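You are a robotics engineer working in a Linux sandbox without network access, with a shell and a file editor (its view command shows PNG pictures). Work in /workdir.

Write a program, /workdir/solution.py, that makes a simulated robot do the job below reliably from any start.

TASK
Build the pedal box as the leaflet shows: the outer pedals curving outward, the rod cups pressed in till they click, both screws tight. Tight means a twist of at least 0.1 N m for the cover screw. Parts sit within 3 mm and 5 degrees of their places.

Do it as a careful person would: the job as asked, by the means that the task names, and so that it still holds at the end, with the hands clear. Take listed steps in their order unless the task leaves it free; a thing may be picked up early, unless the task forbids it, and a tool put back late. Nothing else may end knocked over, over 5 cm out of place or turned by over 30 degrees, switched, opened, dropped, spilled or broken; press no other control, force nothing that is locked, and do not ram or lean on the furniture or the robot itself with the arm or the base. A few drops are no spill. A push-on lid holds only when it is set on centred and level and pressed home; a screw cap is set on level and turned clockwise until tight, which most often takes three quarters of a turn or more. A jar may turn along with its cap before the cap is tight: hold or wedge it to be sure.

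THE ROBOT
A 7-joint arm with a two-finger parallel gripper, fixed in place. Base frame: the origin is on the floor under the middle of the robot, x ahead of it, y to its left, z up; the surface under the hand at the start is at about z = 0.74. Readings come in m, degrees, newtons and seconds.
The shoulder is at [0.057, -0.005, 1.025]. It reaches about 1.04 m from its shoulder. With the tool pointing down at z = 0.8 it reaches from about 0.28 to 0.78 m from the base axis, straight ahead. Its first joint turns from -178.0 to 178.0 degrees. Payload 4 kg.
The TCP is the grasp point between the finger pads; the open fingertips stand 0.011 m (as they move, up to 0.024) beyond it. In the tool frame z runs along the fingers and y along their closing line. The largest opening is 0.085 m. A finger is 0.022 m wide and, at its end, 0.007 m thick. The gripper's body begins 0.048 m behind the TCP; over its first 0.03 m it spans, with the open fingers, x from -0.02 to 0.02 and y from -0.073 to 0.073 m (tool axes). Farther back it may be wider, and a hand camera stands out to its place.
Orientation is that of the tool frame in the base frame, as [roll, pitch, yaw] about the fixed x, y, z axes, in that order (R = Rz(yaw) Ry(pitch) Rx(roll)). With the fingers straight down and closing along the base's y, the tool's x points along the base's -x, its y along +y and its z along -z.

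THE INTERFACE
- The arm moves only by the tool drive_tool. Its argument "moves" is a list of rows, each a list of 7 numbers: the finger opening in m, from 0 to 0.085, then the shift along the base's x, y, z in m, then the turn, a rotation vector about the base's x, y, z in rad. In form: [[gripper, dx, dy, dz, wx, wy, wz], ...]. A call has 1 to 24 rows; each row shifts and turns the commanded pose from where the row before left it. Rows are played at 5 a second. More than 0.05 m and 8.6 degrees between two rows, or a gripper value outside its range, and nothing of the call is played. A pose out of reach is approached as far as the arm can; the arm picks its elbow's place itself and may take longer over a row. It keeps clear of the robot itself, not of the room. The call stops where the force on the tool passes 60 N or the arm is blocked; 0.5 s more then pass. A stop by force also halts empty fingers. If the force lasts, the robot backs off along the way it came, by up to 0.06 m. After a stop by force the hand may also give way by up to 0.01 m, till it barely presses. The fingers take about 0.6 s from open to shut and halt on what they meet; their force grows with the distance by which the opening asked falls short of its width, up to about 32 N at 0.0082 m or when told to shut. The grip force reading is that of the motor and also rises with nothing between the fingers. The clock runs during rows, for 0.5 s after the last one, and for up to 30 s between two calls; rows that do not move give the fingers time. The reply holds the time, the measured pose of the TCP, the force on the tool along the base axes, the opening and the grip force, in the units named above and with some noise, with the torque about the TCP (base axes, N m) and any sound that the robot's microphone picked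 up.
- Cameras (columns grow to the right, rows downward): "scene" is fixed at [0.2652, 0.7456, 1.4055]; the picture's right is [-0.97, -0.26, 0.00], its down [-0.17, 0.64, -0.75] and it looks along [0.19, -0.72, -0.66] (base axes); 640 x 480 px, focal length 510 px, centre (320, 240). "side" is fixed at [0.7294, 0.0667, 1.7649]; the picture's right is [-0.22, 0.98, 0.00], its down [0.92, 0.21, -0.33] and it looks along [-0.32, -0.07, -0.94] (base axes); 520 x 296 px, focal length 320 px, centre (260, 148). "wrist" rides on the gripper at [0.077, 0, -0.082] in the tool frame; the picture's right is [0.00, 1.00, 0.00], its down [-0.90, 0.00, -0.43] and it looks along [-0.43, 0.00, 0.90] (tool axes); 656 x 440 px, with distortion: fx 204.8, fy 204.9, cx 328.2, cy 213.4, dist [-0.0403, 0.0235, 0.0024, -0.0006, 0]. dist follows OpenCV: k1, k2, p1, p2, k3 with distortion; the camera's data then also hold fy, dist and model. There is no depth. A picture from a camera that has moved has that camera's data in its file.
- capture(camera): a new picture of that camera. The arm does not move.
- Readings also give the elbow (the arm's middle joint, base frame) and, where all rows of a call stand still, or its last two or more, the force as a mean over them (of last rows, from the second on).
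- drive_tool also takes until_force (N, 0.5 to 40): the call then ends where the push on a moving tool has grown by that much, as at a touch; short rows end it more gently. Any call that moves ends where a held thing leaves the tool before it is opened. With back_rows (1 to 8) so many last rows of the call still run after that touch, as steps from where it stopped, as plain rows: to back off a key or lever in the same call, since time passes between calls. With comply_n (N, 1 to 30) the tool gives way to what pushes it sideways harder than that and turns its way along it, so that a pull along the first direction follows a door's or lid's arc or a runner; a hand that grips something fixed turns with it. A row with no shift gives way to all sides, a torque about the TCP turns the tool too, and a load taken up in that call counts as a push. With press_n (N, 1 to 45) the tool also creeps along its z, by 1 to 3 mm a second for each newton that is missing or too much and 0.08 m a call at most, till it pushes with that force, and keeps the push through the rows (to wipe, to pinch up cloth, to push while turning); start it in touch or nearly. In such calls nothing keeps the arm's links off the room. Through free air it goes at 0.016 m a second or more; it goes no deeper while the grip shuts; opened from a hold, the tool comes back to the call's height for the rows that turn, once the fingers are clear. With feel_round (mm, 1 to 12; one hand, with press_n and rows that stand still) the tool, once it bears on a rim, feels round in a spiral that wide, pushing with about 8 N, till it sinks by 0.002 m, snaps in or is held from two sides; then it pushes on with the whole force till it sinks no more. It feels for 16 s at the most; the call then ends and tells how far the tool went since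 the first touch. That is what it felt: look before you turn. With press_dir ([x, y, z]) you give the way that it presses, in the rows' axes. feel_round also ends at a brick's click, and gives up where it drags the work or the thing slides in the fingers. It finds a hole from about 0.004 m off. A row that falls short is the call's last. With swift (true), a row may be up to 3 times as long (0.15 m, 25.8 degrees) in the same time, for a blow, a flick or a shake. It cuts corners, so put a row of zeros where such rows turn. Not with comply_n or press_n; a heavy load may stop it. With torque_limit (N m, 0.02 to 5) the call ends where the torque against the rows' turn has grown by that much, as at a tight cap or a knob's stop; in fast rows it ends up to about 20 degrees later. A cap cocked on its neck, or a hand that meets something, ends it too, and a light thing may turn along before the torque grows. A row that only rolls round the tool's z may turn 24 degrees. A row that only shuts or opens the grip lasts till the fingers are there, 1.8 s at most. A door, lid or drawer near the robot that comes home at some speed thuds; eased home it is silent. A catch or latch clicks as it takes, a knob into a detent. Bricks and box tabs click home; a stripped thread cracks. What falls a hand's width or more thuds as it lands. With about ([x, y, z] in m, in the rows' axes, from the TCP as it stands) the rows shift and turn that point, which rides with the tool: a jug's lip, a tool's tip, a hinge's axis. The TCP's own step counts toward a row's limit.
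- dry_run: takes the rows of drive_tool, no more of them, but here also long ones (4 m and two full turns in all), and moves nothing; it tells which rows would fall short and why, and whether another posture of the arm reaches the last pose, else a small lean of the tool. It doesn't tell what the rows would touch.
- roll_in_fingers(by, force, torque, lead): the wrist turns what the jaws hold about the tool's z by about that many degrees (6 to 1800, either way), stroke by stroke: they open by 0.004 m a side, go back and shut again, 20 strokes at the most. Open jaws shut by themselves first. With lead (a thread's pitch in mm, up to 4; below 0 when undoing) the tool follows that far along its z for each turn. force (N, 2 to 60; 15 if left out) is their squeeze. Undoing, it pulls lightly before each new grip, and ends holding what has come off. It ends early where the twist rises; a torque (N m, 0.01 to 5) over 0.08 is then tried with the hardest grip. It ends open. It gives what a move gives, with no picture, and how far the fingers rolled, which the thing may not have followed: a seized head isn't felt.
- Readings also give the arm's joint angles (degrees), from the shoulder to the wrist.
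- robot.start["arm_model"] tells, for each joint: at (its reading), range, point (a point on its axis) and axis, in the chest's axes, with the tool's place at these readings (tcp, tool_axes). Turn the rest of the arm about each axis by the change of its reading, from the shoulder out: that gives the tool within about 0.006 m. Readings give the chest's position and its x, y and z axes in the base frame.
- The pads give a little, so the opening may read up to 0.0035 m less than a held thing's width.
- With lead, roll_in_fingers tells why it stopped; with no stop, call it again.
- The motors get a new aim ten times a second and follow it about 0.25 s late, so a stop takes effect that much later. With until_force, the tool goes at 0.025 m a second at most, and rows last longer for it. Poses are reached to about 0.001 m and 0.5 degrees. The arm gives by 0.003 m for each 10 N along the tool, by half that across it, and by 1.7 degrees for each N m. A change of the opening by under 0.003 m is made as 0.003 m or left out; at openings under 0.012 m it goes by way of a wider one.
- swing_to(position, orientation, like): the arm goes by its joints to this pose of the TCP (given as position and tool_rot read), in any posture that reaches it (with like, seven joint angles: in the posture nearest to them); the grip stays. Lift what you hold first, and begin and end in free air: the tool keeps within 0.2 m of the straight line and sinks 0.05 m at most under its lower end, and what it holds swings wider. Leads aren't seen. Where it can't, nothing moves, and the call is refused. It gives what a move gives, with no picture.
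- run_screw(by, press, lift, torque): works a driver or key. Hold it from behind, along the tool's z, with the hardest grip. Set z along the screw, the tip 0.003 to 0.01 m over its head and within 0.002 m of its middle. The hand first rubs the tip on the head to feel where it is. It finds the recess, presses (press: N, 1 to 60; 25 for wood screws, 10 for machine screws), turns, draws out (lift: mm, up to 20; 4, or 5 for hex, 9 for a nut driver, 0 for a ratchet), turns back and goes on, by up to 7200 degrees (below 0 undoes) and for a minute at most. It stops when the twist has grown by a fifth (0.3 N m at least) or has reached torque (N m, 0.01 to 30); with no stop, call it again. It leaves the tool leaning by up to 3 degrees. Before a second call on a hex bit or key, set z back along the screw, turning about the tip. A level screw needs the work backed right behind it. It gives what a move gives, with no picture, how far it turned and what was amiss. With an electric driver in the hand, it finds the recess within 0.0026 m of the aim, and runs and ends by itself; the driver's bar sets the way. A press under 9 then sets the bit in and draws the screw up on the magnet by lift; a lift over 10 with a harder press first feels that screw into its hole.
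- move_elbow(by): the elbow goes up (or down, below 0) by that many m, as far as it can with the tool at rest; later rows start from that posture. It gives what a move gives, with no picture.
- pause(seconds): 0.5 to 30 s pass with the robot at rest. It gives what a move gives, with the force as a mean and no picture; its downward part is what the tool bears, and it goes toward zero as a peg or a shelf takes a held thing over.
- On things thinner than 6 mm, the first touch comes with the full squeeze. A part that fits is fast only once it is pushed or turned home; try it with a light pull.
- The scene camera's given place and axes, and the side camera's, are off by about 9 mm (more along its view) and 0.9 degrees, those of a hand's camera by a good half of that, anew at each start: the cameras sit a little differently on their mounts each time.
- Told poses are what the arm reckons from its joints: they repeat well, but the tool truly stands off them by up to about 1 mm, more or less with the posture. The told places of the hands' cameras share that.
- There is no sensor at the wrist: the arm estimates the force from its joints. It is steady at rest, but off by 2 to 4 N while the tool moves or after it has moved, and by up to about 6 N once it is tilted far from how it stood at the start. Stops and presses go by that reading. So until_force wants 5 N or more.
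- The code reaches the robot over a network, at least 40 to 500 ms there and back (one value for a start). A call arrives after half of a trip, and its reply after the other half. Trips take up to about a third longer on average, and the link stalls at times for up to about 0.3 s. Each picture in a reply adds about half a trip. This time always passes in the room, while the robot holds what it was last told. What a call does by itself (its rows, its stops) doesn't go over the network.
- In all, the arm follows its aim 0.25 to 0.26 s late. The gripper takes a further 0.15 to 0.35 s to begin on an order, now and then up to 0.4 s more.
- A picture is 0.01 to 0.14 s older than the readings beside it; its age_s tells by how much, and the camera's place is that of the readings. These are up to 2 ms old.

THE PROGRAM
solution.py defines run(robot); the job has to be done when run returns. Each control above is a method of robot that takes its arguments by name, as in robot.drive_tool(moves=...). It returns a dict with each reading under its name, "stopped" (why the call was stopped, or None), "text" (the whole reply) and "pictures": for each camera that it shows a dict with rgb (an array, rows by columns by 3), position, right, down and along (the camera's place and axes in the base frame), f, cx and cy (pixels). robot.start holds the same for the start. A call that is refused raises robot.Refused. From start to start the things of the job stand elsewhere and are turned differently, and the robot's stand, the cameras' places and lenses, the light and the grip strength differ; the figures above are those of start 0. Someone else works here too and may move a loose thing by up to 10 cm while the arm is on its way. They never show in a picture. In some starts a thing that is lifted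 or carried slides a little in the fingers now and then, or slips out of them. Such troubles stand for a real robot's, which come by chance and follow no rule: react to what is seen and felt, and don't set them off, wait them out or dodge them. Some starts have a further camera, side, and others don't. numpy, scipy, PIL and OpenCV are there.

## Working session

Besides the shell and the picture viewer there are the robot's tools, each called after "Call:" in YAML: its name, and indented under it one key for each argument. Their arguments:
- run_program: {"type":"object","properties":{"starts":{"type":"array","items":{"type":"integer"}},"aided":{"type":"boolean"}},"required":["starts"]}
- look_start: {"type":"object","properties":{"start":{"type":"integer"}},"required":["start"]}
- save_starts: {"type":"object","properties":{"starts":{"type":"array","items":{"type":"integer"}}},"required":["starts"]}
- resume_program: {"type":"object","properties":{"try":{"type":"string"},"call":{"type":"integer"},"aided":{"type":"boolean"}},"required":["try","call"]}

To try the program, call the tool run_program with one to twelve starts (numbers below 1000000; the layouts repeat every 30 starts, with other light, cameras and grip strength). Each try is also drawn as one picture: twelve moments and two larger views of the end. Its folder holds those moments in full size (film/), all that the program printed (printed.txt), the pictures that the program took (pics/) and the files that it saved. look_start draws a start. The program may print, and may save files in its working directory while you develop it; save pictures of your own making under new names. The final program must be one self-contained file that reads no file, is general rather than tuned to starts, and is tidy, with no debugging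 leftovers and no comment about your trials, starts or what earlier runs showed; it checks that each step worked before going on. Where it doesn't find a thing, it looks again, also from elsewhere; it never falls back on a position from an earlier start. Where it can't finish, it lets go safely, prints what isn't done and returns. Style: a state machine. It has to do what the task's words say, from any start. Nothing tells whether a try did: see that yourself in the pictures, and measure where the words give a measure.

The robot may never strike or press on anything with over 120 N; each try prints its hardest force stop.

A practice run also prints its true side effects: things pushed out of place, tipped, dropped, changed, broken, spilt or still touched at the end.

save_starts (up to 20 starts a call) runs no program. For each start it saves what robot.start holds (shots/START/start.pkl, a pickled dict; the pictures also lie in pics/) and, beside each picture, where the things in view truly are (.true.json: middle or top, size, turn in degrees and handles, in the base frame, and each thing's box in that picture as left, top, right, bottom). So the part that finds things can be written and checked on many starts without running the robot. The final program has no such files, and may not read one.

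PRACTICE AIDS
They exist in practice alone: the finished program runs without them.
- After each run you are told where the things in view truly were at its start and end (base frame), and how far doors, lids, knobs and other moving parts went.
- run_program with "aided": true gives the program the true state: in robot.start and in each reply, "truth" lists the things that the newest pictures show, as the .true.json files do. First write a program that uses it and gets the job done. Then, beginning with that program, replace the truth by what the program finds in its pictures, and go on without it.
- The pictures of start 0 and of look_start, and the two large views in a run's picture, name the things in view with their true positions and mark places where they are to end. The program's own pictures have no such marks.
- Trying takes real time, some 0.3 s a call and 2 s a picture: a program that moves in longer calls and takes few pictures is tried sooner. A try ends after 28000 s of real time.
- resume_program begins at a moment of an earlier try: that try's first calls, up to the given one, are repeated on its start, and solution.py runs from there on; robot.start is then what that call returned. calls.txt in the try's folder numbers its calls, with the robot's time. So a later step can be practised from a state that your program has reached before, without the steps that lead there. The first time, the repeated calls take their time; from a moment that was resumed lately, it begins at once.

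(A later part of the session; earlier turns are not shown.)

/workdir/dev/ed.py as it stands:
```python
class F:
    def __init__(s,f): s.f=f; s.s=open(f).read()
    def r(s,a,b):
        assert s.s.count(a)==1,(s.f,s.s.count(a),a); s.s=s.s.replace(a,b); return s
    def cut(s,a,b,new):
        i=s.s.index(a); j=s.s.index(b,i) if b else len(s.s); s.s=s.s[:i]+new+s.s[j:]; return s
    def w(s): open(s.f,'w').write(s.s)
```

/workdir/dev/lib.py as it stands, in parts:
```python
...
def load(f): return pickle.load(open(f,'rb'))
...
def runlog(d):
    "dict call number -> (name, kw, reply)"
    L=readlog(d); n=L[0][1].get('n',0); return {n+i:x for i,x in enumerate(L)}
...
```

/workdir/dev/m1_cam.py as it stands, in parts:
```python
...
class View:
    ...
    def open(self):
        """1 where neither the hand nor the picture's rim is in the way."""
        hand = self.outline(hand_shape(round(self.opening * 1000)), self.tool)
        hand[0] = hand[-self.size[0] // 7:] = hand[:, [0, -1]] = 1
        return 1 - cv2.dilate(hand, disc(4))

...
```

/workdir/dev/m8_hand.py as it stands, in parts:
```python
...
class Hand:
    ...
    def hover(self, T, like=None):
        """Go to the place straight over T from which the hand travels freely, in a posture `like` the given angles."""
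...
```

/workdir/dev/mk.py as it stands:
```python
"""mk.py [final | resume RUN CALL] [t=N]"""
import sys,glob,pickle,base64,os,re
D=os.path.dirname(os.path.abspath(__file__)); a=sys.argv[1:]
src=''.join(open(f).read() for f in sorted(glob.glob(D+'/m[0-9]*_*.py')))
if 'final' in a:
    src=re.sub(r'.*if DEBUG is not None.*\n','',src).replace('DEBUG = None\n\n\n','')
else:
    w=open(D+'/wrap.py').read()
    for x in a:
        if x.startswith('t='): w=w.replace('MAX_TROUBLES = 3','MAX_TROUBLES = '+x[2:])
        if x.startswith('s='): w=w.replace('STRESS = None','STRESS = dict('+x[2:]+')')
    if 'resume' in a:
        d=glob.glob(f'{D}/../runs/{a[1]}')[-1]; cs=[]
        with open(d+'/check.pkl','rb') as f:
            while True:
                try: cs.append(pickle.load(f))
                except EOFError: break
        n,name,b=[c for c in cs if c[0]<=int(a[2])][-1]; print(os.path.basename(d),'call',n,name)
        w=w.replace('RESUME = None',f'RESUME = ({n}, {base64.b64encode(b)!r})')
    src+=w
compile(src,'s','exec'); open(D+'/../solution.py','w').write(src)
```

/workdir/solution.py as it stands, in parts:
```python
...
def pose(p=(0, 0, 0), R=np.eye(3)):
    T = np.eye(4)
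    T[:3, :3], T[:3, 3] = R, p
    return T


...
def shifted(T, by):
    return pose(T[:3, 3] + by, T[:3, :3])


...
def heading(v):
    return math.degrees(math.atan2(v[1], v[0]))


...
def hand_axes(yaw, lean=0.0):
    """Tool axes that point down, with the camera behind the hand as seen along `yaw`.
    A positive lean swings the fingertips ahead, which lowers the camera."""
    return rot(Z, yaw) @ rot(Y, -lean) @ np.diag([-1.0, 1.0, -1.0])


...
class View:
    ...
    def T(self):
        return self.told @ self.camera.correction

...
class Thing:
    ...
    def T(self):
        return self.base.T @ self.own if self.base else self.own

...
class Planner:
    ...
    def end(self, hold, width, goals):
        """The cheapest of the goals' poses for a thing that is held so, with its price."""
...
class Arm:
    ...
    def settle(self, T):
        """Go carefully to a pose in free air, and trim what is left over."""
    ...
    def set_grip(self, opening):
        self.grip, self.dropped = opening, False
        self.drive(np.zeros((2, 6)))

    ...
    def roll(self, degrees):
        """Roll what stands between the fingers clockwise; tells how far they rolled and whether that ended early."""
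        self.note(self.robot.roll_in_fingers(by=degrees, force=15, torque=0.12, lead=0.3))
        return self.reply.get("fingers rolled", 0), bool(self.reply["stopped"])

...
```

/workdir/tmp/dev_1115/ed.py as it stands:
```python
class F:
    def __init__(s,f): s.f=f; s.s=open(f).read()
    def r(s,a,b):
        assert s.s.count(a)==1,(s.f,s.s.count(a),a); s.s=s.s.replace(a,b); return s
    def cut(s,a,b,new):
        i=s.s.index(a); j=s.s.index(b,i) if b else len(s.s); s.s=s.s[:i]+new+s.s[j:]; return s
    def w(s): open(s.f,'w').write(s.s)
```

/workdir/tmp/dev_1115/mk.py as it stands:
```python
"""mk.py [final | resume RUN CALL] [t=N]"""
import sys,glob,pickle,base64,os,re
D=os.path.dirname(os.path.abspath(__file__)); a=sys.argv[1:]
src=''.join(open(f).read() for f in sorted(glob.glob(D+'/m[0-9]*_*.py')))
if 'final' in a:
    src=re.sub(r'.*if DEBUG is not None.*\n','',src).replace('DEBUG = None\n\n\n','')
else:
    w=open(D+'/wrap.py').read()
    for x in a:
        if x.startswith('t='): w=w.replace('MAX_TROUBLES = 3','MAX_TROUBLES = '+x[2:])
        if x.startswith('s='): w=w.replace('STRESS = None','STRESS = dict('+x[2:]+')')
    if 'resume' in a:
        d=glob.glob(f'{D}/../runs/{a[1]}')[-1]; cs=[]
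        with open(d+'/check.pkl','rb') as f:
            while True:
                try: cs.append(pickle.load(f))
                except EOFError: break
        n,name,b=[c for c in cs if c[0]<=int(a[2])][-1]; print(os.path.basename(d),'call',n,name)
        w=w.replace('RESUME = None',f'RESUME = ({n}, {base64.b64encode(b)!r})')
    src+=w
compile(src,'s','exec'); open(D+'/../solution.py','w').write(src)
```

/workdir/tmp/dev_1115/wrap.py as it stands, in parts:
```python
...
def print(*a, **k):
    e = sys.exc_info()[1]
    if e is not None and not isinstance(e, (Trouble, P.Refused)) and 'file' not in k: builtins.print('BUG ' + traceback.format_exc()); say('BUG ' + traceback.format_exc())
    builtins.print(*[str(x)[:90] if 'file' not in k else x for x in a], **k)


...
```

```bash
cd /workdir/dev && cat > /tmp/rolls.py <<'E'
import sys,glob
sys.path.insert(0,'/workdir/dev')
from lib import *
for g in sys.argv[1:]:
  for d in sorted(glob.glob('/workdir/runs/'+g)):
    L=runlog(d.split('/')[-1])
    print(d)
    prev=None
    for c in sorted(L):
        n,kw,r=L[c]
        if n=='roll_in_fingers':
            print(' ',c,'J7 before',prev['joint angles'][6],'after',r['joint angles'][6],'J',np.round(r['joint angles']).astype(int).tolist(),'rolled',r.get('fingers rolled'),(r['stopped'] or '')[:50], 'dt',round(r['time']-prev['time']))
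        if isinstance(r,dict) and 'joint angles' in r: prev=r
E
python /tmp/rolls.py 041_start173 041_start170 041_start171 041_start172
```

```text
/workdir/runs/041_start173
  946 J7 before -0.6 after -145.8 J [38, 41, 48, 103, -38, 53, -146] rolled 720.0  dt 68
  951 J7 before -145.9 after -146.7 J [38, 41, 48, 103, -38, 53, -147] rolled 720.0  dt 57
  956 J7 before -147.2 after -104.1 J [29, 37, 34, 102, -27, 48, -104] rolled 171.0 the twist at the wrist rose to the torque asked fo dt 35
  1059 J7 before -3.8 after -127.5 J [50, 46, 32, 84, -27, 58, -128] rolled 684.0  dt 68
  1063 J7 before -127.5 after -127.9 J [49, 46, 31, 83, -26, 59, -128] rolled 720.0  dt 57
  1068 J7 before -128.1 after -176.5 J [69, 77, 96, 84, -78, 97, -176] rolled 411.0  dt 65
  1073 J7 before -175.4 after 3.5 J [71, 68, 82, 83, -64, 87, 4] rolled 0.0 the force on the tool passed its limit at 62 N (th dt 9
/workdir/runs/041_start170
  684 J7 before -6.4 after -152.9 J [74, 34, 43, 114, -33, 45, -153] rolled 720.0  dt 50
  689 J7 before -153.1 after -153.0 J [75, 34, 44, 114, -34, 46, -153] rolled 720.0  dt 58
  694 J7 before -153.0 after -127.0 J [68, 32, 34, 114, -27, 42, -127] rolled 179.0 the twist at the wrist rose to the torque asked fo dt 27
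  871 J7 before -2.8 after -160.6 J [47, 53, 39, 72, -33, 66, -161] rolled 720.0  dt 49
  876 J7 before -160.8 after -161.4 J [47, 53, 38, 72, -32, 66, -161] rolled 720.0  dt 59
  881 J7 before -161.5 after -31.3 J [29, 49, 1, 70, -2, 61, -31] rolled 211.0 the twist at the wrist rose to the torque asked fo dt 36
/workdir/runs/041_start171
  1054 J7 before -3.4 after -74.9 J [39, 42, 19, 88, -16, 53, -75] rolled 444.0  dt 62
  1059 J7 before -74.7 after -83.6 J [40, 41, 20, 89, -17, 52, -84] rolled 371.0  dt 60
  1064 J7 before -83.5 after -83.5 J [40, 41, 19, 89, -16, 52, -84] rolled 535.0 the twist at the wrist rose to the torque asked fo dt 65
  1069 J7 before -83.5 after -77.0 J [39, 41, 17, 89, -14, 52, -77] rolled 46.0 the twist at the wrist rose to the torque asked fo dt 15
  1178 J7 before 0.2 after -176.5 J [44, 85, 110, 104, -80, 108, -176] rolled 390.0  dt 65
  1183 J7 before -175.6 after -147.5 J [44, 58, 78, 103, -60, 73, -148] rolled 104.0 the twist at the wrist rose to the torque asked fo dt 27
  1188 J7 before -147.6 after -25.2 J [28, 39, 40, 103, -32, 50, -25] rolled 93.0 the twist at the wrist rose to the torque asked fo dt 26
  1192 J7 before -25.3 after -37.5 J [17, 35, 23, 102, -18, 46, -38] rolled 720.0  dt 58
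  1197 J7 before -37.5 after -42.8 J [16, 35, 22, 102, -18, 46, -43] rolled 173.0 the twist at the wrist rose to the torque asked fo dt 25
/workdir/runs/041_start172
  867 J7 before -0.8 after -140.1 J [37, 52, 35, 72, -30, 65, -140] rolled 698.0  dt 79
  872 J7 before -140.3 after -149.9 J [37, 52, 37, 72, -31, 65, -150] rolled 552.0  dt 63
  877 J7 before -150.0 after -106.0 J [32, 50, 25, 72, -21, 62, -106] rolled 164.0 the twist at the wrist rose to the torque asked fo dt 26
  982 J7 before 0.3 after -121.4 J [16, 48, 36, 81, -30, 61, -121] rolled 505.0  dt 69
  987 J7 before -121.6 after -101.4 J [13, 47, 30, 80, -26, 59, -101] rolled 697.0  dt 66
  992 J7 before -101.8 after -40.7 J [3, 45, 12, 79, -10, 57, -41] rolled 263.0 the twist at the wrist rose to the torque asked fo dt 37
```

```bash
cd /workdir/dev && cat > /tmp/e.py <<'E'
import sys
sys.path.insert(0,'/workdir/dev')
from ed import F
F('m8_hand.py').r('''        """Roll a standing screw in between the fingertips, till its head is down on the cover."""
        arm, R = self.arm, hand_axes(heading(screw.middle) + 180)
''','''        """Roll a standing screw in between the fingertips, till its head is down on the cover. Each roll begins from
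        the same posture, with the wrist wound back so that its strokes stay clear of the joint's end."""
        arm, R = self.arm, hand_axes(heading(screw.middle) + 250)
''').r('''        rolled = 0
        for _ in range(6):
            arm.settle(pose(station[:3, 3] + (cover + 0.001) * Z, hand_axes(heading(arm.T[:3, 1]) - 90)))
            more, stopped = arm.roll(720)
            arm.set_grip(0.02)
            rolled += more
            if stopped and (rolled > 1400 or more < 90):
                break
''','''        rolled, joints = 0, arm.joints
        for _ in range(6):
            arm.settle(shifted(station, (cover + 0.001) * Z))
            more, stopped = arm.roll(720)
            arm.set_grip(0.02)
            rolled += more
            if stopped and (rolled > 1400 or more < 90):
                break
            self.hover(station, joints)
''').w()
E
python /tmp/e.py && python mk.py t=14 && grep -n "def run_down" -A28 ../solution.py | head -40
```

```text
1860:    def run_down(self, screw):
1861-        """Roll a standing screw in between the fingertips, till its head is down on the cover. Each roll begins from
1862-        the same posture, with the wrist wound back so that its strokes stay clear of the joint's end."""
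1863-        arm, R = self.arm, hand_axes(heading(screw.middle) + 250)
1864-        arm.set_grip(0.02)
1865-        self.world.refit(screw.base, self.find_box(screw.T[:3, 3], R), SETTLED)
1866-        station = pose(apply(screw.base.T, screw.seat[:3, 3]) + fingertip(0.02) * Z, R)
1867-        self.hover(station)
1868-        arm.settle(shifted(station, 0.012 * Z))
1869-        cover = self.lower(station, 0.003)
1870-        if abs(cover) > 0.003:
1871-            raise self.doubt(screw, "the fingertips do not come down on the cover beside the screw")
1872-        rolled, joints = 0, arm.joints
1873-        for _ in range(6):
1874-            arm.settle(shifted(station, (cover + 0.001) * Z))
1875-            more, stopped = arm.roll(720)
1876-            arm.set_grip(0.02)
1877-            rolled += more
1878-            if stopped and (rolled > 1400 or more < 90):
1879-                break
1880-            self.hover(station, joints)
1881-        self.lift()
1882-        screw.own = screw.seat
1883-        self.check_seat(screw, 0.0018)
1884-        screw.run_down = True
1885-
1886-    def tighten(self, screw):
1887-        """Set the driver into a screw's recess, and turn it stroke by stroke till the twist rises."""
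1888-        load = self.load
--
2082:    def run_down(self):
2083-        self.hand.run_down(next(screw for screw in self.world.all(SCREW) if screw.base and not screw.run_down))
2084-        return self.next_step
2085-
2086-    def tighten(self):
2087-        screw, driver = next(screw for screw in self.world.all(SCREW) if not screw.tight), self.world.one(DRIVER)
2088-        if self.hand.load:
2089-            self.hand.tighten(screw)
2090-            return self.next_step
2091-        move = not driver.perch and Planner(self.world, self.arm, driver).best(driver.T, seat_goals(DRIVER, screw.T))
```

```bash
cd /workdir/dev && cat > /tmp/tall.py <<'E'
import json,glob,numpy as np
import pickle
for s in range(30):
    th={}
    for f in glob.glob(f'/workdir/shots/{s}/pics/*.true.json'):
        d=json.load(open(f))
        d=d['things'] if isinstance(d,dict) and 'things' in d else d
        for t in d: th[t['name']]=t
    if s==0: print(json.dumps(list(th.values())[:2])); print([(n,t.get('size')) for n,t in th.items()])
E
python /tmp/tall.py
```

```text
[{"name": "pedal box", "centre": [0.407, -0.022, 0.772], "size": [0.26, 0.144, 0.065], "yaw": 10.0, "tilt": 0, "foot_top_z": [0.74, 0.805], "box": [286, 185, 424, 259]}, {"name": "felt buffer", "centre": [0.759, -0.179, 0.749], "size": [0.022, 0.022, 0.018], "yaw": -19.0, "tilt": 0, "foot_top_z": [0.74, 0.758], "box": [219, 155, 226, 165]}]
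[('pedal box', [0.26, 0.144, 0.065]), ('felt buffer', [0.022, 0.022, 0.018]), ('soft pedal', [0.053, 0.246, 0.015]), ('sostenuto pedal', [0.042, 0.246, 0.015]), ('sustain pedal', [0.053, 0.246, 0.015]), ('pedal box cover', [0.268, 0.11, 0.056]), ('rod cup', [0.018, 0.018, 0.024]), ('cover screw', [0.011, 0.011, 0.025]), ('parts block', [0.21, 0.036, 0.022]), ('cross screwdriver', [0.204, 0.034, 0.031]), ('leaflet', [0.42, 0.193, 0.265])]
```

```bash
cd /workdir/dev && cat > /tmp/tall.py <<'E'
import json,glob,numpy as np
out=[]
for s in range(30):
    th={}
    for f in glob.glob(f'/workdir/shots/{s}/pics/*.true.json'):
        d=json.load(open(f))
        d=d['things'] if isinstance(d,dict) and 'things' in d else d
        for t in d: th[t['name']]=t
    b=th['pedal box']; l=th.get('leaflet')
    if not l: continue
    a=np.radians(b['yaw']); ex=np.array([np.cos(a),np.sin(a)]); ey=np.array([-ex[1],ex[0]])
    c=np.array(b['centre'][:2])-0.02*ey
    a=np.radians(l['yaw']); lx=np.array([np.cos(a),np.sin(a)]); ly=np.array([-lx[1],lx[0]])
    ds=[]
    for sg in (1,-1):
        p=c+sg*0.116*ex-np.array(l['centre'][:2])
        q=np.abs([p@lx,p@ly])-np.array(l['size'][:2])/2
        ds.append(np.linalg.norm(np.maximum(q,0)))
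    out.append((round(min(ds),3),s))
print(sorted(out))
E
python /tmp/tall.py
```

```text
[(np.float64(0.189), 0), (np.float64(0.194), 21)]
```

```bash
cd /workdir/dev && cat > /tmp/tall.py <<'E'
import json,glob,numpy as np,sys,re
sys.path.insert(0,'/workdir/dev')
from lib import *
out={}
for d in sorted(glob.glob('/workdir/runs/0[34]*')):
    s=int(d.split('start')[-1])%30
    if s in out: continue
    try: L=runlog(d.split('/')[-1])
    except Exception as e: continue
    th={}
    for c in sorted(L):
        r=L[c][2]
        if isinstance(r,dict):
            for t in r.get('truth',[]) or []: th.setdefault(t['name'],t)
    if 'pedal box' not in th or 'leaflet' not in th: continue
    b=th['pedal box']; l=th['leaflet']
    a=np.radians(b['yaw']); ex=np.array([np.cos(a),np.sin(a)]); ey=np.array([-ex[1],ex[0]])
    c=np.array(b['centre'][:2])-0.02*ey
    a=np.radians(l['yaw']); lx=np.array([np.cos(a),np.sin(a)]); ly=np.array([-lx[1],lx[0]])
    ds=[]
    for sg in (1,-1):
        p=c+sg*0.116*ex-np.array(l['centre'][:2])
        q=np.abs([p@lx,p@ly])-np.array(l['size'][:2])/2
        ds.append(np.linalg.norm(np.maximum(q,0)))
    out[s]=(round(float(min(ds)),3),l['centre'])
print(sorted(out.items()))
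E
timeout 500 python /tmp/tall.py
```

```text
[(0, (0.189, [0.812, 0.073, 0.873])), (1, (0.314, [0.889, 0.068, 0.873])), (2, (0.246, [0.908, 0.118, 0.873])), (3, (0.244, [0.873, 0.159, 0.873])), (4, (0.23, [0.864, 0.18, 0.873])), (5, (0.245, [0.913, 0.029, 0.873])), (6, (0.254, [0.924, 0.087, 0.873])), (7, (0.252, [0.864, 0.215, 0.873])), (8, (0.246, [0.862, 0.072, 0.873])), (9, (0.17, [0.91, 0.19, 0.873])), (10, (0.189, [0.868, 0.187, 0.873])), (11, (0.277, [0.875, 0.252, 0.873])), (12, (0.181, [0.87, 0.161, 0.873])), (13, (0.274, [0.806, 0.113, 0.873])), (14, (0.172, [0.912, 0.168, 0.873])), (15, (0.262, [0.827, 0.172, 0.873])), (16, (0.242, [0.808, 0.134, 0.873])), (17, (0.194, [0.919, 0.23, 0.873])), (18, (0.247, [0.85, 0.129, 0.873])), (19, (0.27, [0.882, 0.073, 0.873])), (20, (0.188, [0.86, 0.262, 0.873])), (21, (0.194, [0.825, 0.127, 0.873])), (22, (0.197, [0.945, 0.181, 0.873])), (23, (0.258, [0.873, 0.239, 0.873])), (24, (0.226, [0.905, 0.03, 0.873])), (25, (0.186, [0.826, 0.072, 0.873])), (26, (0.219, [0.927, 0.19, 0.873])), (27, (0.234, [0.866, 0.264, 0.873])), (28, (0.283, [0.972, 0.189, 0.873])), (29, (0.256, [0.865, 0.156, 0.873]))]
```

Call:
run_program:
  starts: [173,171,179,180,181,182]
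  aided: true

```text
start 173: the program ran to its end; ended at 1766 s after 1039 calls; force stops 0; side effects: none; picture: runs/042_start173/film.png
truly, at the start (base frame, m): pedal box middle [0.536, 0.176, 0.772], turned -91.0 degrees; felt buffer middle [0.806, -0.018, 0.749], turned 102.0 degrees; soft pedal middle [0.452, 0.509, 0.748], turned -109.0 degrees; felt buffer middle [0.488, 0.003, 0.749], turned 78.0 degrees; sostenuto pedal middle [0.491, 0.352, 0.747], turned -90.0 degrees; felt buffer middle [0.713, -0.129, 0.749], turned 49.0 degrees; sustain pedal middle [0.469, 0.411, 0.748], turned -90.0 degrees; pedal box cover middle [0.381, 0.085, 0.768], turned -89.0 degrees; rod cup middle [0.616, -0.038, 0.749], turned -154.0 degrees; rod cup middle [0.718, 0.306, 0.749], turned 29.0 degrees; rod cup middle [0.429, 0.492, 0.753], turned -135.0 degrees; cover screw middle [0.418, -0.123, 0.744], turned 176.0 degrees; cover screw middle [0.566, -0.068, 0.744], turned -137.0 degrees; parts block middle [0.658, 0.18, 0.751], turned -90.0 degrees; black plug middle [0.392, -0.261, 0.747], turned 0.0 degrees; red plug middle [0.47, -0.273, 0.747], turned 0.0 degrees
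truly, at the end (base frame, m): pedal box middle [0.536, 0.176, 0.772], turned -91.0 degrees; felt buffer middle [0.49, 0.107, 0.759], turned 101.0 degrees; soft pedal middle [0.487, 0.252, 0.775], turned -92.0 degrees; felt buffer middle [0.493, 0.247, 0.759], turned -178.0 degrees; sostenuto pedal middle [0.485, 0.177, 0.775], turned -92.0 degrees; felt buffer middle [0.491, 0.176, 0.759], turned 164.0 degrees; sustain pedal middle [0.483, 0.102, 0.775], turned -92.0 degrees; pedal box cover middle [0.516, 0.176, 0.824], turned -91.0 degrees; rod cup middle [0.592, 0.173, 0.786], turned -54.0 degrees; rod cup middle [0.594, 0.243, 0.786], turned -59.0 degrees; rod cup middle [0.59, 0.104, 0.786], turned 2.0 degrees; cover screw middle [0.519, 0.292, 0.803], turned -46.0 degrees; cross screwdriver middle [0.668, 0.442, 0.755], turned 98.0 degrees; parts block middle [0.658, 0.18, 0.751], turned -90.0 degrees; leaflet middle [0.873, 0.239, 0.873], turned -90.0 degrees; hammer head middle [0.608, 0.639, 0.778], turned -180.0 degrees
fit_pedal: the middle pedal has slipped out of the fingers
The pedal box is built.

start 171: the program ran to its end; ended at 1900 s after 986 calls; force stops 0; side effects: none; picture: runs/042_start171/film.png
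truly, at the start (base frame, m): pedal box middle [0.535, 0.13, 0.772], turned -90.0 degrees; felt buffer middle [0.638, -0.075, 0.749], turned -178.0 degrees; soft pedal middle [0.481, 0.442, 0.748], turned -85.0 degrees; felt buffer middle [0.621, -0.181, 0.749], turned 66.0 degrees; sostenuto pedal middle [0.491, 0.302, 0.747], turned -90.0 degrees; felt buffer middle [0.746, -0.15, 0.749], turned 96.0 degrees; sustain pedal middle [0.469, 0.361, 0.748], turned -90.0 degrees; pedal box cover middle [0.446, -0.143, 0.768], turned -142.0 degrees; rod cup middle [0.415, 0.03, 0.749], turned -179.0 degrees; rod cup middle [0.375, 0.209, 0.749], turned -62.0 degrees; rod cup middle [0.432, 0.07, 0.749], turned -27.0 degrees; cover screw middle [0.405, 0.121, 0.744], turned -157.0 degrees; cover screw middle [0.638, -0.13, 0.744], turned -17.0 degrees; parts block middle [0.658, 0.13, 0.751], turned -90.0 degrees; cross screwdriver middle [0.655, 0.412, 0.755], turned 90.0 degrees; leaflet middle [0.825, 0.127, 0.873], turned -82.0 degrees
truly, at the end (base frame, m): pedal box middle [0.535, 0.13, 0.772], turned -90.0 degrees; felt buffer middle [0.49, 0.13, 0.759], turned -72.0 degrees; soft pedal middle [0.484, 0.206, 0.775], turned -91.0 degrees; felt buffer middle [0.49, 0.2, 0.759], turned 157.0 degrees; sostenuto pedal middle [0.484, 0.13, 0.775], turned -91.0 degrees; felt buffer middle [0.49, 0.06, 0.759], turned -101.0 degrees; sustain pedal middle [0.484, 0.055, 0.775], turned -90.0 degrees; pedal box cover middle [0.515, 0.131, 0.824], turned -90.0 degrees; rod cup middle [0.591, 0.059, 0.786], turned -68.0 degrees; rod cup middle [0.591, 0.199, 0.786], turned -45.0 degrees; rod cup middle [0.591, 0.129, 0.786], turned -67.0 degrees; cross screwdriver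 middle [0.656, 0.405, 0.755], turned 88.0 degrees; parts block middle [0.658, 0.13, 0.751], turned -90.0 degrees; hammer head middle [0.608, 0.589, 0.778], turned -180.0 degrees; hammer head middle [0.564, 0.589, 0.778], turned 180.0 degrees; leaflet middle [0.825, 0.127, 0.873], turned -82.0 degrees
The pedal box is built.

start 179: the program ran to its end; ended at 1749 s after 954 calls; force stops 0; side effects: none; picture: runs/042_start179/film.png
truly, at the start (base frame, m): pedal box middle [0.469, 0.066, 0.772], turned 98.0 degrees; felt buffer middle [0.609, 0.074, 0.749], turned -102.0 degrees; soft pedal middle [0.443, 0.402, 0.748], turned -87.0 degrees; felt buffer middle [0.728, 0.083, 0.749], turned 143.0 degrees; sostenuto pedal middle [0.482, 0.25, 0.747], turned -91.0 degrees; felt buffer middle [0.731, 0.007, 0.749], turned 44.0 degrees; sustain pedal middle [0.469, 0.311, 0.748], turned -90.0 degrees; pedal box cover middle [0.547, -0.152, 0.768], turned -1.0 degrees; rod cup middle [0.415, 0.339, 0.749], turned 110.0 degrees; rod cup middle [0.504, 0.318, 0.763], turned 35.0 degrees; rod cup middle [0.565, -0.238, 0.749], turned 55.0 degrees; cover screw middle [0.612, 0.016, 0.744], turned -82.0 degrees; cover screw middle [0.51, -0.262, 0.744], turned -96.0 degrees; parts block middle [0.658, 0.08, 0.751], turned -90.0 degrees
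truly, at the end (base frame, m): pedal box middle [0.469, 0.066, 0.772], turned 98.0 degrees; felt buffer middle [0.514, 0.071, 0.759], turned -124.0 degrees; soft pedal middle [0.53, -0.002, 0.775], turned 98.0 degrees; felt buffer middle [0.504, 0.141, 0.759], turned 180.0 degrees; sostenuto pedal middle [0.52, 0.073, 0.775], turned 98.0 degrees; felt buffer middle [0.523, 0.003, 0.759], turned 6.0 degrees; sustain pedal middle [0.509, 0.147, 0.775], turned 98.0 degrees; pedal box cover middle [0.489, 0.068, 0.824], turned 98.0 degrees; rod cup middle [0.404, 0.127, 0.786], turned 82.0 degrees; rod cup middle [0.414, 0.057, 0.786], turned 18.0 degrees; rod cup middle [0.423, -0.011, 0.786], turned -122.0 degrees; cross screwdriver middle [0.651, 0.323, 0.755], turned 92.0 degrees; parts block middle [0.658, 0.08, 0.751], turned -90.0 degrees; leaflet middle [0.865, 0.156, 0.873], turned -92.0 degrees; hammer head middle [0.608, 0.539, 0.778], turned -180.0 degrees; hammer head middle [0.564, 0.539, 0.778], turned 180.0 degrees
The pedal box is built.

start 180: the program ran to its end; ended at 1703 s after 989 calls; force stops 0; side effects: none; picture: runs/042_start180/film.png
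truly, at the start (base frame, m): pedal box middle [0.407, -0.022, 0.772], turned 10.0 degrees; felt buffer middle [0.68, 0.134, 0.749], turned 57.0 degrees; soft pedal middle [0.409, 0.36, 0.748], turned -96.0 degrees; felt buffer middle [0.451, -0.312, 0.749], turned 162.0 degrees; sostenuto pedal middle [0.444, 0.162, 0.747], turned -104.0 degrees; felt buffer middle [0.759, -0.179, 0.749], turned -19.0 degrees; sustain pedal middle [0.419, 0.261, 0.748], turned -90.0 degrees; pedal box cover middle [0.431, -0.194, 0.768], turned -3.0 degrees; rod cup middle [0.654, -0.164, 0.749], turned 139.0 degrees; rod cup middle [0.466, 0.126, 0.749], turned 89.0 degrees; rod cup middle [0.604, -0.224, 0.749], turned 102.0 degrees; cover screw middle [0.605, -0.098, 0.744], turned -63.0 degrees; parts block middle [0.608, 0.03, 0.751], turned -90.0 degrees; cross screwdriver middle [0.618, 0.26, 0.755], turned 85.0 degrees; leaflet middle [0.812, 0.073, 0.873], turned -91.0 degrees
truly, at the end (base frame, m): pedal box middle [0.407, -0.023, 0.772], turned 10.0 degrees; felt buffer middle [0.346, -0.079, 0.759], turned -83.0 degrees; soft pedal middle [0.342, -0.086, 0.775], turned 10.0 degrees; felt buffer middle [0.414, -0.067, 0.759], turned 173.0 degrees; sostenuto pedal middle [0.416, -0.073, 0.775], turned 10.0 degrees; felt buffer middle [0.484, -0.055, 0.759], turned 11.0 degrees; sustain pedal middle [0.49, -0.06, 0.775], turned 10.0 degrees; pedal box cover middle [0.41, -0.042, 0.824], turned 10.0 degrees; rod cup middle [0.398, 0.032, 0.786], turned 82.0 degrees; rod cup middle [0.467, 0.044, 0.786], turned 91.0 degrees; rod cup middle [0.329, 0.02, 0.786], turned 65.0 degrees; cross screwdriver middle [0.617, 0.258, 0.755], turned 85.0 degrees; parts block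 middle [0.608, 0.03, 0.751], turned -90.0 degrees; leaflet middle [0.812, 0.073, 0.873], turned -91.0 degrees; hammer head middle [0.558, 0.489, 0.778], turned -180.0 degrees; hammer head middle [0.514, 0.489, 0.778], turned 180.0 degrees
The pedal box is built.

start 181: the program ran to its end; ended at 1712 s after 910 calls; force stops 0; side effects: none; picture: runs/042_start181/film.png
truly, at the start (base frame, m): pedal box middle [0.465, 0.126, 0.772], turned -88.0 degrees; felt buffer middle [0.599, 0.103, 0.749], turned 32.0 degrees; soft pedal middle [0.541, 0.426, 0.748], turned -90.0 degrees; felt buffer middle [0.726, -0.176, 0.749], turned -176.0 degrees; sostenuto pedal middle [0.541, 0.302, 0.747], turned -90.0 degrees; felt buffer middle [0.583, 0.223, 0.749], turned -160.0 degrees; sustain pedal middle [0.519, 0.361, 0.748], turned -90.0 degrees; pedal box cover middle [0.55, -0.079, 0.768], turned 1.0 degrees; rod cup middle [0.662, 0.029, 0.749], turned -53.0 degrees; rod cup middle [0.572, 0.488, 0.749], turned -149.0 degrees; rod cup middle [0.514, 0.31, 0.763], turned 159.0 degrees; cover screw middle [0.576, 0.171, 0.744], turned -170.0 degrees; cover screw middle [0.657, 0.078, 0.744], turned -41.0 degrees; hammer head middle [0.482, 0.589, 0.778], turned -180.0 degrees; hammer head middle [0.526, 0.589, 0.778], turned -180.0 degrees; hammer head middle [0.57, 0.589, 0.778], turned -180.0 degrees
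truly, at the end (base frame, m): pedal box middle [0.465, 0.126, 0.772], turned -88.0 degrees; felt buffer middle [0.42, 0.124, 0.759], turned -12.0 degrees; soft pedal middle [0.411, 0.199, 0.775], turned -88.0 degrees; felt buffer middle [0.422, 0.054, 0.759], turned -100.0 degrees; sostenuto pedal middle [0.414, 0.123, 0.775], turned -88.0 degrees; felt buffer middle [0.418, 0.194, 0.759], turned -173.0 degrees; sustain pedal middle [0.416, 0.048, 0.775], turned -89.0 degrees; pedal box cover middle [0.445, 0.125, 0.824], turned 92.0 degrees; rod cup middle [0.523, 0.056, 0.786], turned -51.0 degrees; rod cup middle [0.521, 0.127, 0.786], turned 51.0 degrees; rod cup middle [0.518, 0.198, 0.786], turned -53.0 degrees; cover screw middle [0.449, 0.009, 0.803], turned -145.0 degrees; cross screwdriver middle [0.711, 0.354, 0.755], turned 89.0 degrees; parts block middle [0.708, 0.13, 0.751], turned -90.0 degrees; leaflet middle [0.889, 0.068, 0.873], turned -79.0 degrees; hammer head middle [0.658, 0.589, 0.778], turned -180.0 degrees
The pedal box is built.

start 182: the program ran to its end; ended at 2235 s after 999 calls; force stops 0; side effects: none; picture: runs/042_start182/film.png
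truly, at the start (base frame, m): pedal box middle [0.583, 0.066, 0.772], turned -91.0 degrees; felt buffer middle [0.461, -0.007, 0.749], turned 38.0 degrees; soft pedal middle [0.546, 0.427, 0.748], turned -93.0 degrees; felt buffer middle [0.656, -0.253, 0.749], turned -144.0 degrees; sostenuto pedal middle [0.541, 0.252, 0.747], turned -90.0 degrees; felt buffer middle [0.547, -0.268, 0.749], turned -76.0 degrees; sustain pedal middle [0.519, 0.311, 0.748], turned -90.0 degrees; pedal box cover middle [0.508, -0.15, 0.768], turned -2.0 degrees; rod cup middle [0.57, 0.286, 0.749], turned 105.0 degrees; rod cup middle [0.704, -0.124, 0.749], turned -101.0 degrees; rod cup middle [0.684, 0.244, 0.752], turned -3.0 degrees; cover screw middle [0.715, -0.07, 0.744], turned 167.0 degrees; cover screw middle [0.761, 0.164, 0.744], turned 169.0 degrees; black plug middle [0.442, -0.361, 0.747], turned 0.0 degrees; white plug middle [0.402, -0.391, 0.747], turned 0.0 degrees; blue plug middle [0.481, -0.401, 0.747], turned 0.0 degrees
truly, at the end (base frame, m): pedal box middle [0.583, 0.066, 0.772], turned -91.0 degrees; felt buffer middle [0.538, 0.066, 0.759], turned 69.0 degrees; soft pedal middle [0.533, 0.141, 0.775], turned -91.0 degrees; felt buffer middle [0.537, -0.004, 0.759], turned 126.0 degrees; sostenuto pedal middle [0.532, 0.067, 0.775], turned -92.0 degrees; felt buffer middle [0.539, 0.136, 0.759], turned 89.0 degrees; sustain pedal middle [0.531, -0.009, 0.775], turned -91.0 degrees; pedal box cover middle [0.563, 0.066, 0.824], turned 89.0 degrees; rod cup middle [0.639, 0.063, 0.786], turned -140.0 degrees; rod cup middle [0.638, -0.005, 0.786], turned 174.0 degrees; rod cup middle [0.64, 0.134, 0.786], turned -28.0 degrees; cross screwdriver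 middle [0.741, 0.323, 0.755], turned 84.0 degrees; parts block middle [0.708, 0.08, 0.751], turned -90.0 degrees; leaflet middle [0.908, 0.118, 0.873], turned -90.0 degrees; hammer head middle [0.658, 0.539, 0.778], turned -180.0 degrees; hammer head middle [0.614, 0.539, 0.778], turned 180.0 degrees
The pedal box is built.
```

```bash
cd /workdir/dev && python /tmp/rolls.py '042_*' | cut -c1-150; python fin.py '042*'
```

```text
/workdir/runs/042_start171
  720 J7 before 67.3 after -82.1 J [44, 42, 26, 90, -22, 52, -82] rolled 577.0  dt 64
  730 J7 before 66.0 after -77.7 J [42, 42, 22, 89, -19, 53, -78] rolled 700.0  dt 70
  739 J7 before 66.9 after -104.6 J [55, 47, 47, 90, -39, 60, -105] rolled 184.0 the twist at the wrist rose to the torque asked fo dt 20
  848 J7 before 69.1 after 20.3 J [0, 34, -2, 102, 2, 44, 20] rolled 610.0  dt 66
  855 J7 before 68.5 after -84.8 J [25, 38, 35, 103, -28, 48, -85] rolled 720.0  dt 58
  865 J7 before 69.0 after -62.2 J [27, 38, 39, 103, -31, 50, -62] rolled 195.0 the twist at the wrist rose to the torque asked fo dt 18
/workdir/runs/042_start173
  780 J7 before 67.8 after -86.7 J [30, 38, 34, 102, -27, 49, -87] rolled 720.0  dt 59
  790 J7 before 67.8 after -86.5 J [30, 38, 35, 102, -27, 49, -86] rolled 720.0  dt 48
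  800 J7 before 67.7 after -38.1 J [25, 36, 26, 102, -21, 46, -38] rolled 280.0 the twist at the wrist rose to the torque asked fo dt 33
  900 J7 before 67.0 after -132.1 J [53, 47, 38, 84, -31, 60, -132] rolled 584.0  dt 66
  913 J7 before 67.5 after -95.5 J [48, 46, 28, 83, -24, 58, -96] rolled 720.0  dt 48
  923 J7 before 66.6 after -18.5 J [40, 43, 14, 83, -12, 54, -18] rolled 324.0 the twist at the wrist rose to the torque asked fo dt 40
/workdir/runs/042_start179
  672 J7 before 66.3 after -173.3 J [58, 44, 56, 104, -44, 56, -173] rolled 640.0  dt 60
  685 J7 before 67.1 after -89.4 J [45, 37, 32, 103, -25, 48, -89] rolled 720.0  dt 48
  695 J7 before 66.7 after -124.1 J [58, 44, 56, 104, -44, 57, -124] rolled 202.0 the twist at the wrist rose to the torque asked fo dt 20
  810 J7 before 70.3 after -155.5 J [30, 45, 58, 105, -46, 57, -156] rolled 627.0  dt 59
  823 J7 before 70.4 after -81.8 J [18, 37, 37, 105, -30, 48, -82] rolled 720.0  dt 48
  832 J7 before 71.0 after -75.0 J [21, 38, 41, 105, -32, 49, -75] rolled 330.0 it turns too hard, or the strokes slip, at about 0 dt 33
/workdir/runs/042_start180
  712 J7 before 71.2 after 34.0 J [-7, 36, -6, 100, 5, 45, 34] rolled 613.0  dt 62
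  719 J7 before 71.4 after -84.7 J [20, 39, 35, 101, -28, 50, -85] rolled 720.0  dt 70
  729 J7 before 70.9 after -64.5 J [24, 40, 41, 102, -33, 51, -64] rolled 201.0 the twist at the wrist rose to the torque asked fo dt 18
  839 J7 before 70.7 after -100.2 J [28, 21, 55, 141, -34, 31, -100] rolled 386.0 the twist at the wrist rose to the torque asked fo dt 34
  849 J7 before 74.2 after -170.8 J [43, 36, 84, 142, -53, 48, -171] rolled 660.0  dt 63
  862 J7 before 73.7 after -99.7 J [30, 21, 58, 142, -37, 32, -100] rolled 452.0 the twist at the wrist rose to the torque asked fo dt 32
/workdir/runs/042_start181
  637 J7 before 66.7 after -90.6 J [53, 36, 31, 104, -24, 46, -91] rolled 720.0  dt 62
  645 J7 before 65.9 after -91.1 J [53, 36, 31, 104, -25, 47, -91] rolled 720.0  dt 49
  655 J7 before 67.1 after -33.9 J [51, 36, 28, 104, -23, 46, -34] rolled 152.0 the twist at the wrist rose to the torque asked fo dt 18
  762 J7 before 69.0 after -83.0 J [27, 31, 37, 116, -28, 42, -83] rolled 720.0  dt 64
  772 J7 before 69.1 after -89.9 J [29, 32, 39, 116, -30, 42, -90] rolled 720.0  dt 68
  782 J7 before 69.2 after 16.7 J [11, 28, 14, 115, -11, 38, 17] rolled 105.0 the twist at the wrist rose to the torque asked fo dt 16
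/workdir/runs/042_start182
  687 J7 before 68.1 after -107.0 J [39, 45, 34, 86, -28, 57, -107] rolled 558.0  dt 64
  697 J7 before 67.5 after -100.8 J [38, 45, 31, 85, -26, 58, -101] rolled 720.0  dt 58
  707 J7 before 67.9 after -142.1 J [49, 52, 55, 86, -46, 66, -142] rolled 202.0 the twist at the wrist rose to the torque asked fo dt 22
  813 J7 before 70.9 after -141.9 J [23, 47, 49, 93, -40, 59, -142] rolled 606.0  dt 68
  826 J7 before 69.5 after -85.8 J [15, 42, 34, 93, -28, 53, -86] rolled 720.0  dt 49
  836 J7 before 69.9 after -73.0 J [18, 44, 40, 93, -33, 56, -73] rolled 219.0 the twist at the wrist rose to the torque asked fo dt 27
start171 [0,1,0]-1/0 [0,1,0]-1/0 [-1,0,0]+0/0 sight 2 twists 8 [[0, 32], [37, 0]] probes 26 cpu ['130']
start173 [0,1,0]-1/0 [0,0,0]-1/0 [-1,0,0]-1/0 sight 2 twists 8 [[27, 0], [0, 39]] probes 24 cpu ['132']
start179 [0,1,0]+0/0 [0,0,0]+0/0 [-1,1,0]+0/0 sight 2 twists 8 [[39, 0], [0, 37]] probes 23 cpu ['124']
start180 [1,1,0]+0/0 [0,1,0]+0/0 [0,1,0]+0/0 sight 2 twists 12 [[], [122]] probes 24 cpu ['129']
start181 [1,0,0]+0/0 [1,0,0]+0/0 [1,0,0]-1/0 sight 2 twists 10 [[0, 25], [39, 0]] probes 22 cpu ['114']
start182 [1,0,0]+0/0 [0,0,0]-1/0 [0,1,0]+0/0 sight 3 twists 11 [[0, 38], [39, 0]] probes 26 cpu ['118']
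```

```bash
cd /workdir/dev && cat fin.py; cat > /tmp/tw.py <<'E'
import sys,glob
sys.path.insert(0,'/workdir/dev')
from lib import *
for g in sys.argv[1:]:
  for d in sorted(glob.glob('/workdir/runs/'+g)):
    L=runlog(d.split('/')[-1])
    print(d)
    prev=None
    for c in sorted(L):
        n,kw,r=L[c]
        if n=='drive_tool' and 'torque_limit' in kw:
            print(' ',c,len(kw['moves'])*3,kw['torque_limit'],'yaw',prev['tool_rot'][2],'->',r['tool_rot'][2],'tq',prev['torque'],r['torque'],(r['stopped'] or '')[:70])
        if isinstance(r,dict) and 'joint angles' in r: prev=r
E
python /tmp/tw.py 042_start180 042_start182; ls ../runs/042_start180; tail -5 ../runs/042_start180/printed.txt
```

```text
"fin.py RUNGLOB: end errors in the box frame from the last truths + tighten summary"
from lib import *
import re
for d in sorted(glob.glob('../runs/'+sys.argv[1])):
    L=readlog(os.path.basename(d)); last={}; 
    for n,k,r in L:
        if n=='capture' and r.get('truth'):
            names={t['name'] for t in r['truth']}
            for nm in names:
                ts=[t for t in r['truth'] if t['name']==nm]
                if len(ts)>=len(last.get(nm,[])) or nm not in('felt buffer','rod cup','cover screw'): last[nm]=ts
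    if 'pedal box' not in last: continue
    B=tpose(last['pedal box'][0]); o=[]
    for nm,x in (('soft pedal',-.0755),('sostenuto pedal',0),('sustain pedal',.0755)):
        t=last[nm][0]; e=(apply(inv(B),t['centre'])-(x,-.0315,.035))*1000; o.append(f"{np.round(e).astype(int).tolist()}{(t['yaw']-last['pedal box'][0]['yaw']+180)%360-180:+.0f}/{t['tilt']}")
    tr=open(d+'/trace.txt').read()
    tw=re.findall(r'TIGHT (\[.*\]) -> (\[.*\])',tr)
    print(os.path.basename(d)[4:],' '.join(o).replace(', ',','),'sight',tr.count('  head '),'twists',tr.count('twist '),[ [round((a-b)%360) for a,b in zip(eval(x),eval(y))] for x,y in tw],'probes',tr.count(' lower '),'cpu',re.findall(r'END cpu (\d+)',tr))
/workdir/runs/042_start180
  922 72 0.4 yaw 59.7 -> -12.0 tq [-0.11, -0.16, 0.04] [-0.11, 0.03, -0.1] 
  924 39 0.4 yaw -12.0 -> -20.8 tq [-0.1, 0.07, -0.13] [-0.29, 0.02, 0.05] stopped in row 4: the torque grew by the amount asked; the commanded p
  927 30 0.4 yaw -17.8 -> -30.7 tq [-0.29, 0.1, 0.12] [-0.13, -0.08, 0.04] stopped in row 5: the torque grew by the amount asked; the commanded p
  930 18 0.4 yaw -27.8 -> -32.0 tq [-0.18, -0.11, -0.09] [-0.33, -0.09, 0.12] stopped in row 4: the torque grew by the amount asked; the commanded p
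  932 15 0.85 yaw -32.0 -> -46.0 tq [-0.31, -0.01, 0.13] [-0.18, -0.05, 0.52] 
  964 72 0.4 yaw -39.3 -> -45.8 tq [-0.38, 0.09, 0.01] [-0.34, -0.2, 0.01] stopped in row 4: the torque grew by the amount asked; the commanded p
  967 72 0.4 yaw -42.6 -> -62.3 tq [-0.39, 0.2, 0.23] [-0.53, 0.07, 0.23] stopped in row 8: the torque grew by the amount asked; the commanded p
  970 72 0.4 yaw -59.4 -> -64.2 tq [-0.26, -0.03, -0.09] [-0.49, 0.09, 0.05] stopped in row 4: the torque grew by the amount asked; the commanded p
  972 15 0.85 yaw -64.1 -> -77.9 tq [-0.46, 0.22, 0.05] [-0.53, 0.33, 0.82] 
/workdir/runs/042_start182
  905 72 0.4 yaw -59.7 -> -131.7 tq [0.35, 0.47, 0.07] [0.74, -0.21, 0.16] 
  907 21 0.4 yaw -131.8 -> -151.6 tq [0.93, -0.07, 0.22] [0.45, -0.04, 0.28] stopped in row 7: the torque grew by the amount asked; the commanded p
  910 15 0.4 yaw -148.8 -> -162.6 tq [0.58, 0.05, 0.27] [0.4, 0.23, 0.48] 
  939 72 0.4 yaw -59.5 -> -72.7 tq [0.3, 0.24, -0.1] [0.25, -0.13, 0.07] stopped in row 7: the torque grew by the amount asked; the commanded p
  942 72 0.4 yaw -69.6 -> -74.5 tq [0.41, 0.39, -0.03] [0.41, -0.03, 0.17] stopped in row 4: the torque grew by the amount asked; the commanded p
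  944 15 0.85 yaw -74.4 -> -88.1 tq [0.48, 0.2, 0.19] [0.36, 0.09, 0.76] 
  977 72 0.4 yaw 170.4 -> 106.5 tq [0.26, -0.29, -0.11] [0.39, 0.35, -0.42] stopped in row 23: the torque grew by the amount asked; the commanded 
  980 27 0.4 yaw 109.2 -> 105.7 tq [0.21, 0.53, -0.43] [0.55, 0.12, -0.1] stopped in row 3: the torque grew by the amount asked; the commanded p
  982 15 0.85 yaw 105.6 -> 91.7 tq [0.43, 0.23, -0.07] [0.53, 0.34, 0.28] 
calls.txt
check.pkl
film
film.png
log.pkl
pics
printed.txt
solution.py
trace.txt
The pedal box is built.
```

```bash
cd /workdir/dev && python mk.py final && cat mk.py && cd .. && wc solution.py && awk '{ if (length($0)>135) print FILENAME": "FNR": "length($0) }' solution.py; python -m pyflakes solution.py 2>&1 | head; grep -n -i "debug\|truth\|start [0-9]\|trial\|open(\|pickle\|print(" solution.py; sed -n 1,40p solution.py
```

```text
"""mk.py [final | resume RUN CALL] [t=N]"""
import sys,glob,pickle,base64,os,re
D=os.path.dirname(os.path.abspath(__file__)); a=sys.argv[1:]
src=''.join(open(f).read() for f in sorted(glob.glob(D+'/m[0-9]*_*.py')))
if 'final' in a:
    src=re.sub(r'.*if DEBUG is not None.*\n','',src).replace('DEBUG = None\n\n\n','')
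else:
    w=open(D+'/wrap.py').read()
    for x in a:
        if x.startswith('t='): w=w.replace('MAX_TROUBLES = 3','MAX_TROUBLES = '+x[2:])
        if x.startswith('s='): w=w.replace('STRESS = None','STRESS = dict('+x[2:]+')')
    if 'resume' in a:
        d=glob.glob(f'{D}/../runs/{a[1]}')[-1]; cs=[]
        with open(d+'/check.pkl','rb') as f:
            while True:
                try: cs.append(pickle.load(f))
                except EOFError: break
        n,name,b=[c for c in cs if c[0]<=int(a[2])][-1]; print(os.path.basename(d),'call',n,name)
        w=w.replace('RESUME = None',f'RESUME = ({n}, {base64.b64encode(b)!r})')
    src+=w
compile(src,'s','exec'); open(D+'/../solution.py','w').write(src)
  2164  13351 110284 solution.py
solution.py: 439: 136
solution.py: 557: 136
solution.py: 750: 138
solution.py: 1225: 142
solution.py: 1298: 136
solution.py: 1418: 137
solution.py: 1654: 139
python3.13: No module named pyflakes
214:    def open(self):
931:    def footprint(self, margin, *without):
986:        taken = self.footprint(2, thing, *self.riders(thing))
1096:            self.find_small(survey, kind, self.footprint(1, *self.all(*PEDALS)))
1098:        cluttered = survey.clutter(self.footprint(2), self.beyond)
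1100:        self.find_small(survey, SCREW, self.footprint(2) | ndimage.binary_dilation(cluttered, disc(2)))
1411:        taken = world.footprint(0, self.thing) | (world.clutter > 0) | beyond | feet_zone(world.one(BOX), 0.01 * small)
1906:        space = ndimage.distance_transform_edt(~(world.footprint(0, load.thing) | (world.clutter > 0) | world.beyond))
1986:                print(f"{state.__name__}: {trouble}")
2041:        print("Not done: " + ", ".join(words for _, words in self.steps()))
2044:        print("The pedal box is built.")
import contextlib
import copy
import itertools
import math
from dataclasses import dataclass
from functools import cached_property, lru_cache

import cv2
import numpy as np
from scipy import ndimage, optimize
from scipy.spatial import ConvexHull
from scipy.spatial.transform import Rotation

TABLE = 0.74
BENCH = ((0.24, 0.94), (-0.44, 0.68))
X, Y, Z = np.eye(3)


class Trouble(Exception):
    """A step did not come out as it should."""


# ---------------------------------------------------------------- geometry

def unit(v):
    v = np.asarray(v, float)
    return v / np.linalg.norm(v, axis=-1, keepdims=True)


def rot(axis, degrees):
    return Rotation.from_rotvec(unit(axis) * math.radians(degrees)).as_matrix()


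def pose(p=(0, 0, 0), R=np.eye(3)):
    T = np.eye(4)
    T[:3, :3], T[:3, 3] = R, p
    return T


def flat_pose(x, y, yaw, z=TABLE):
```

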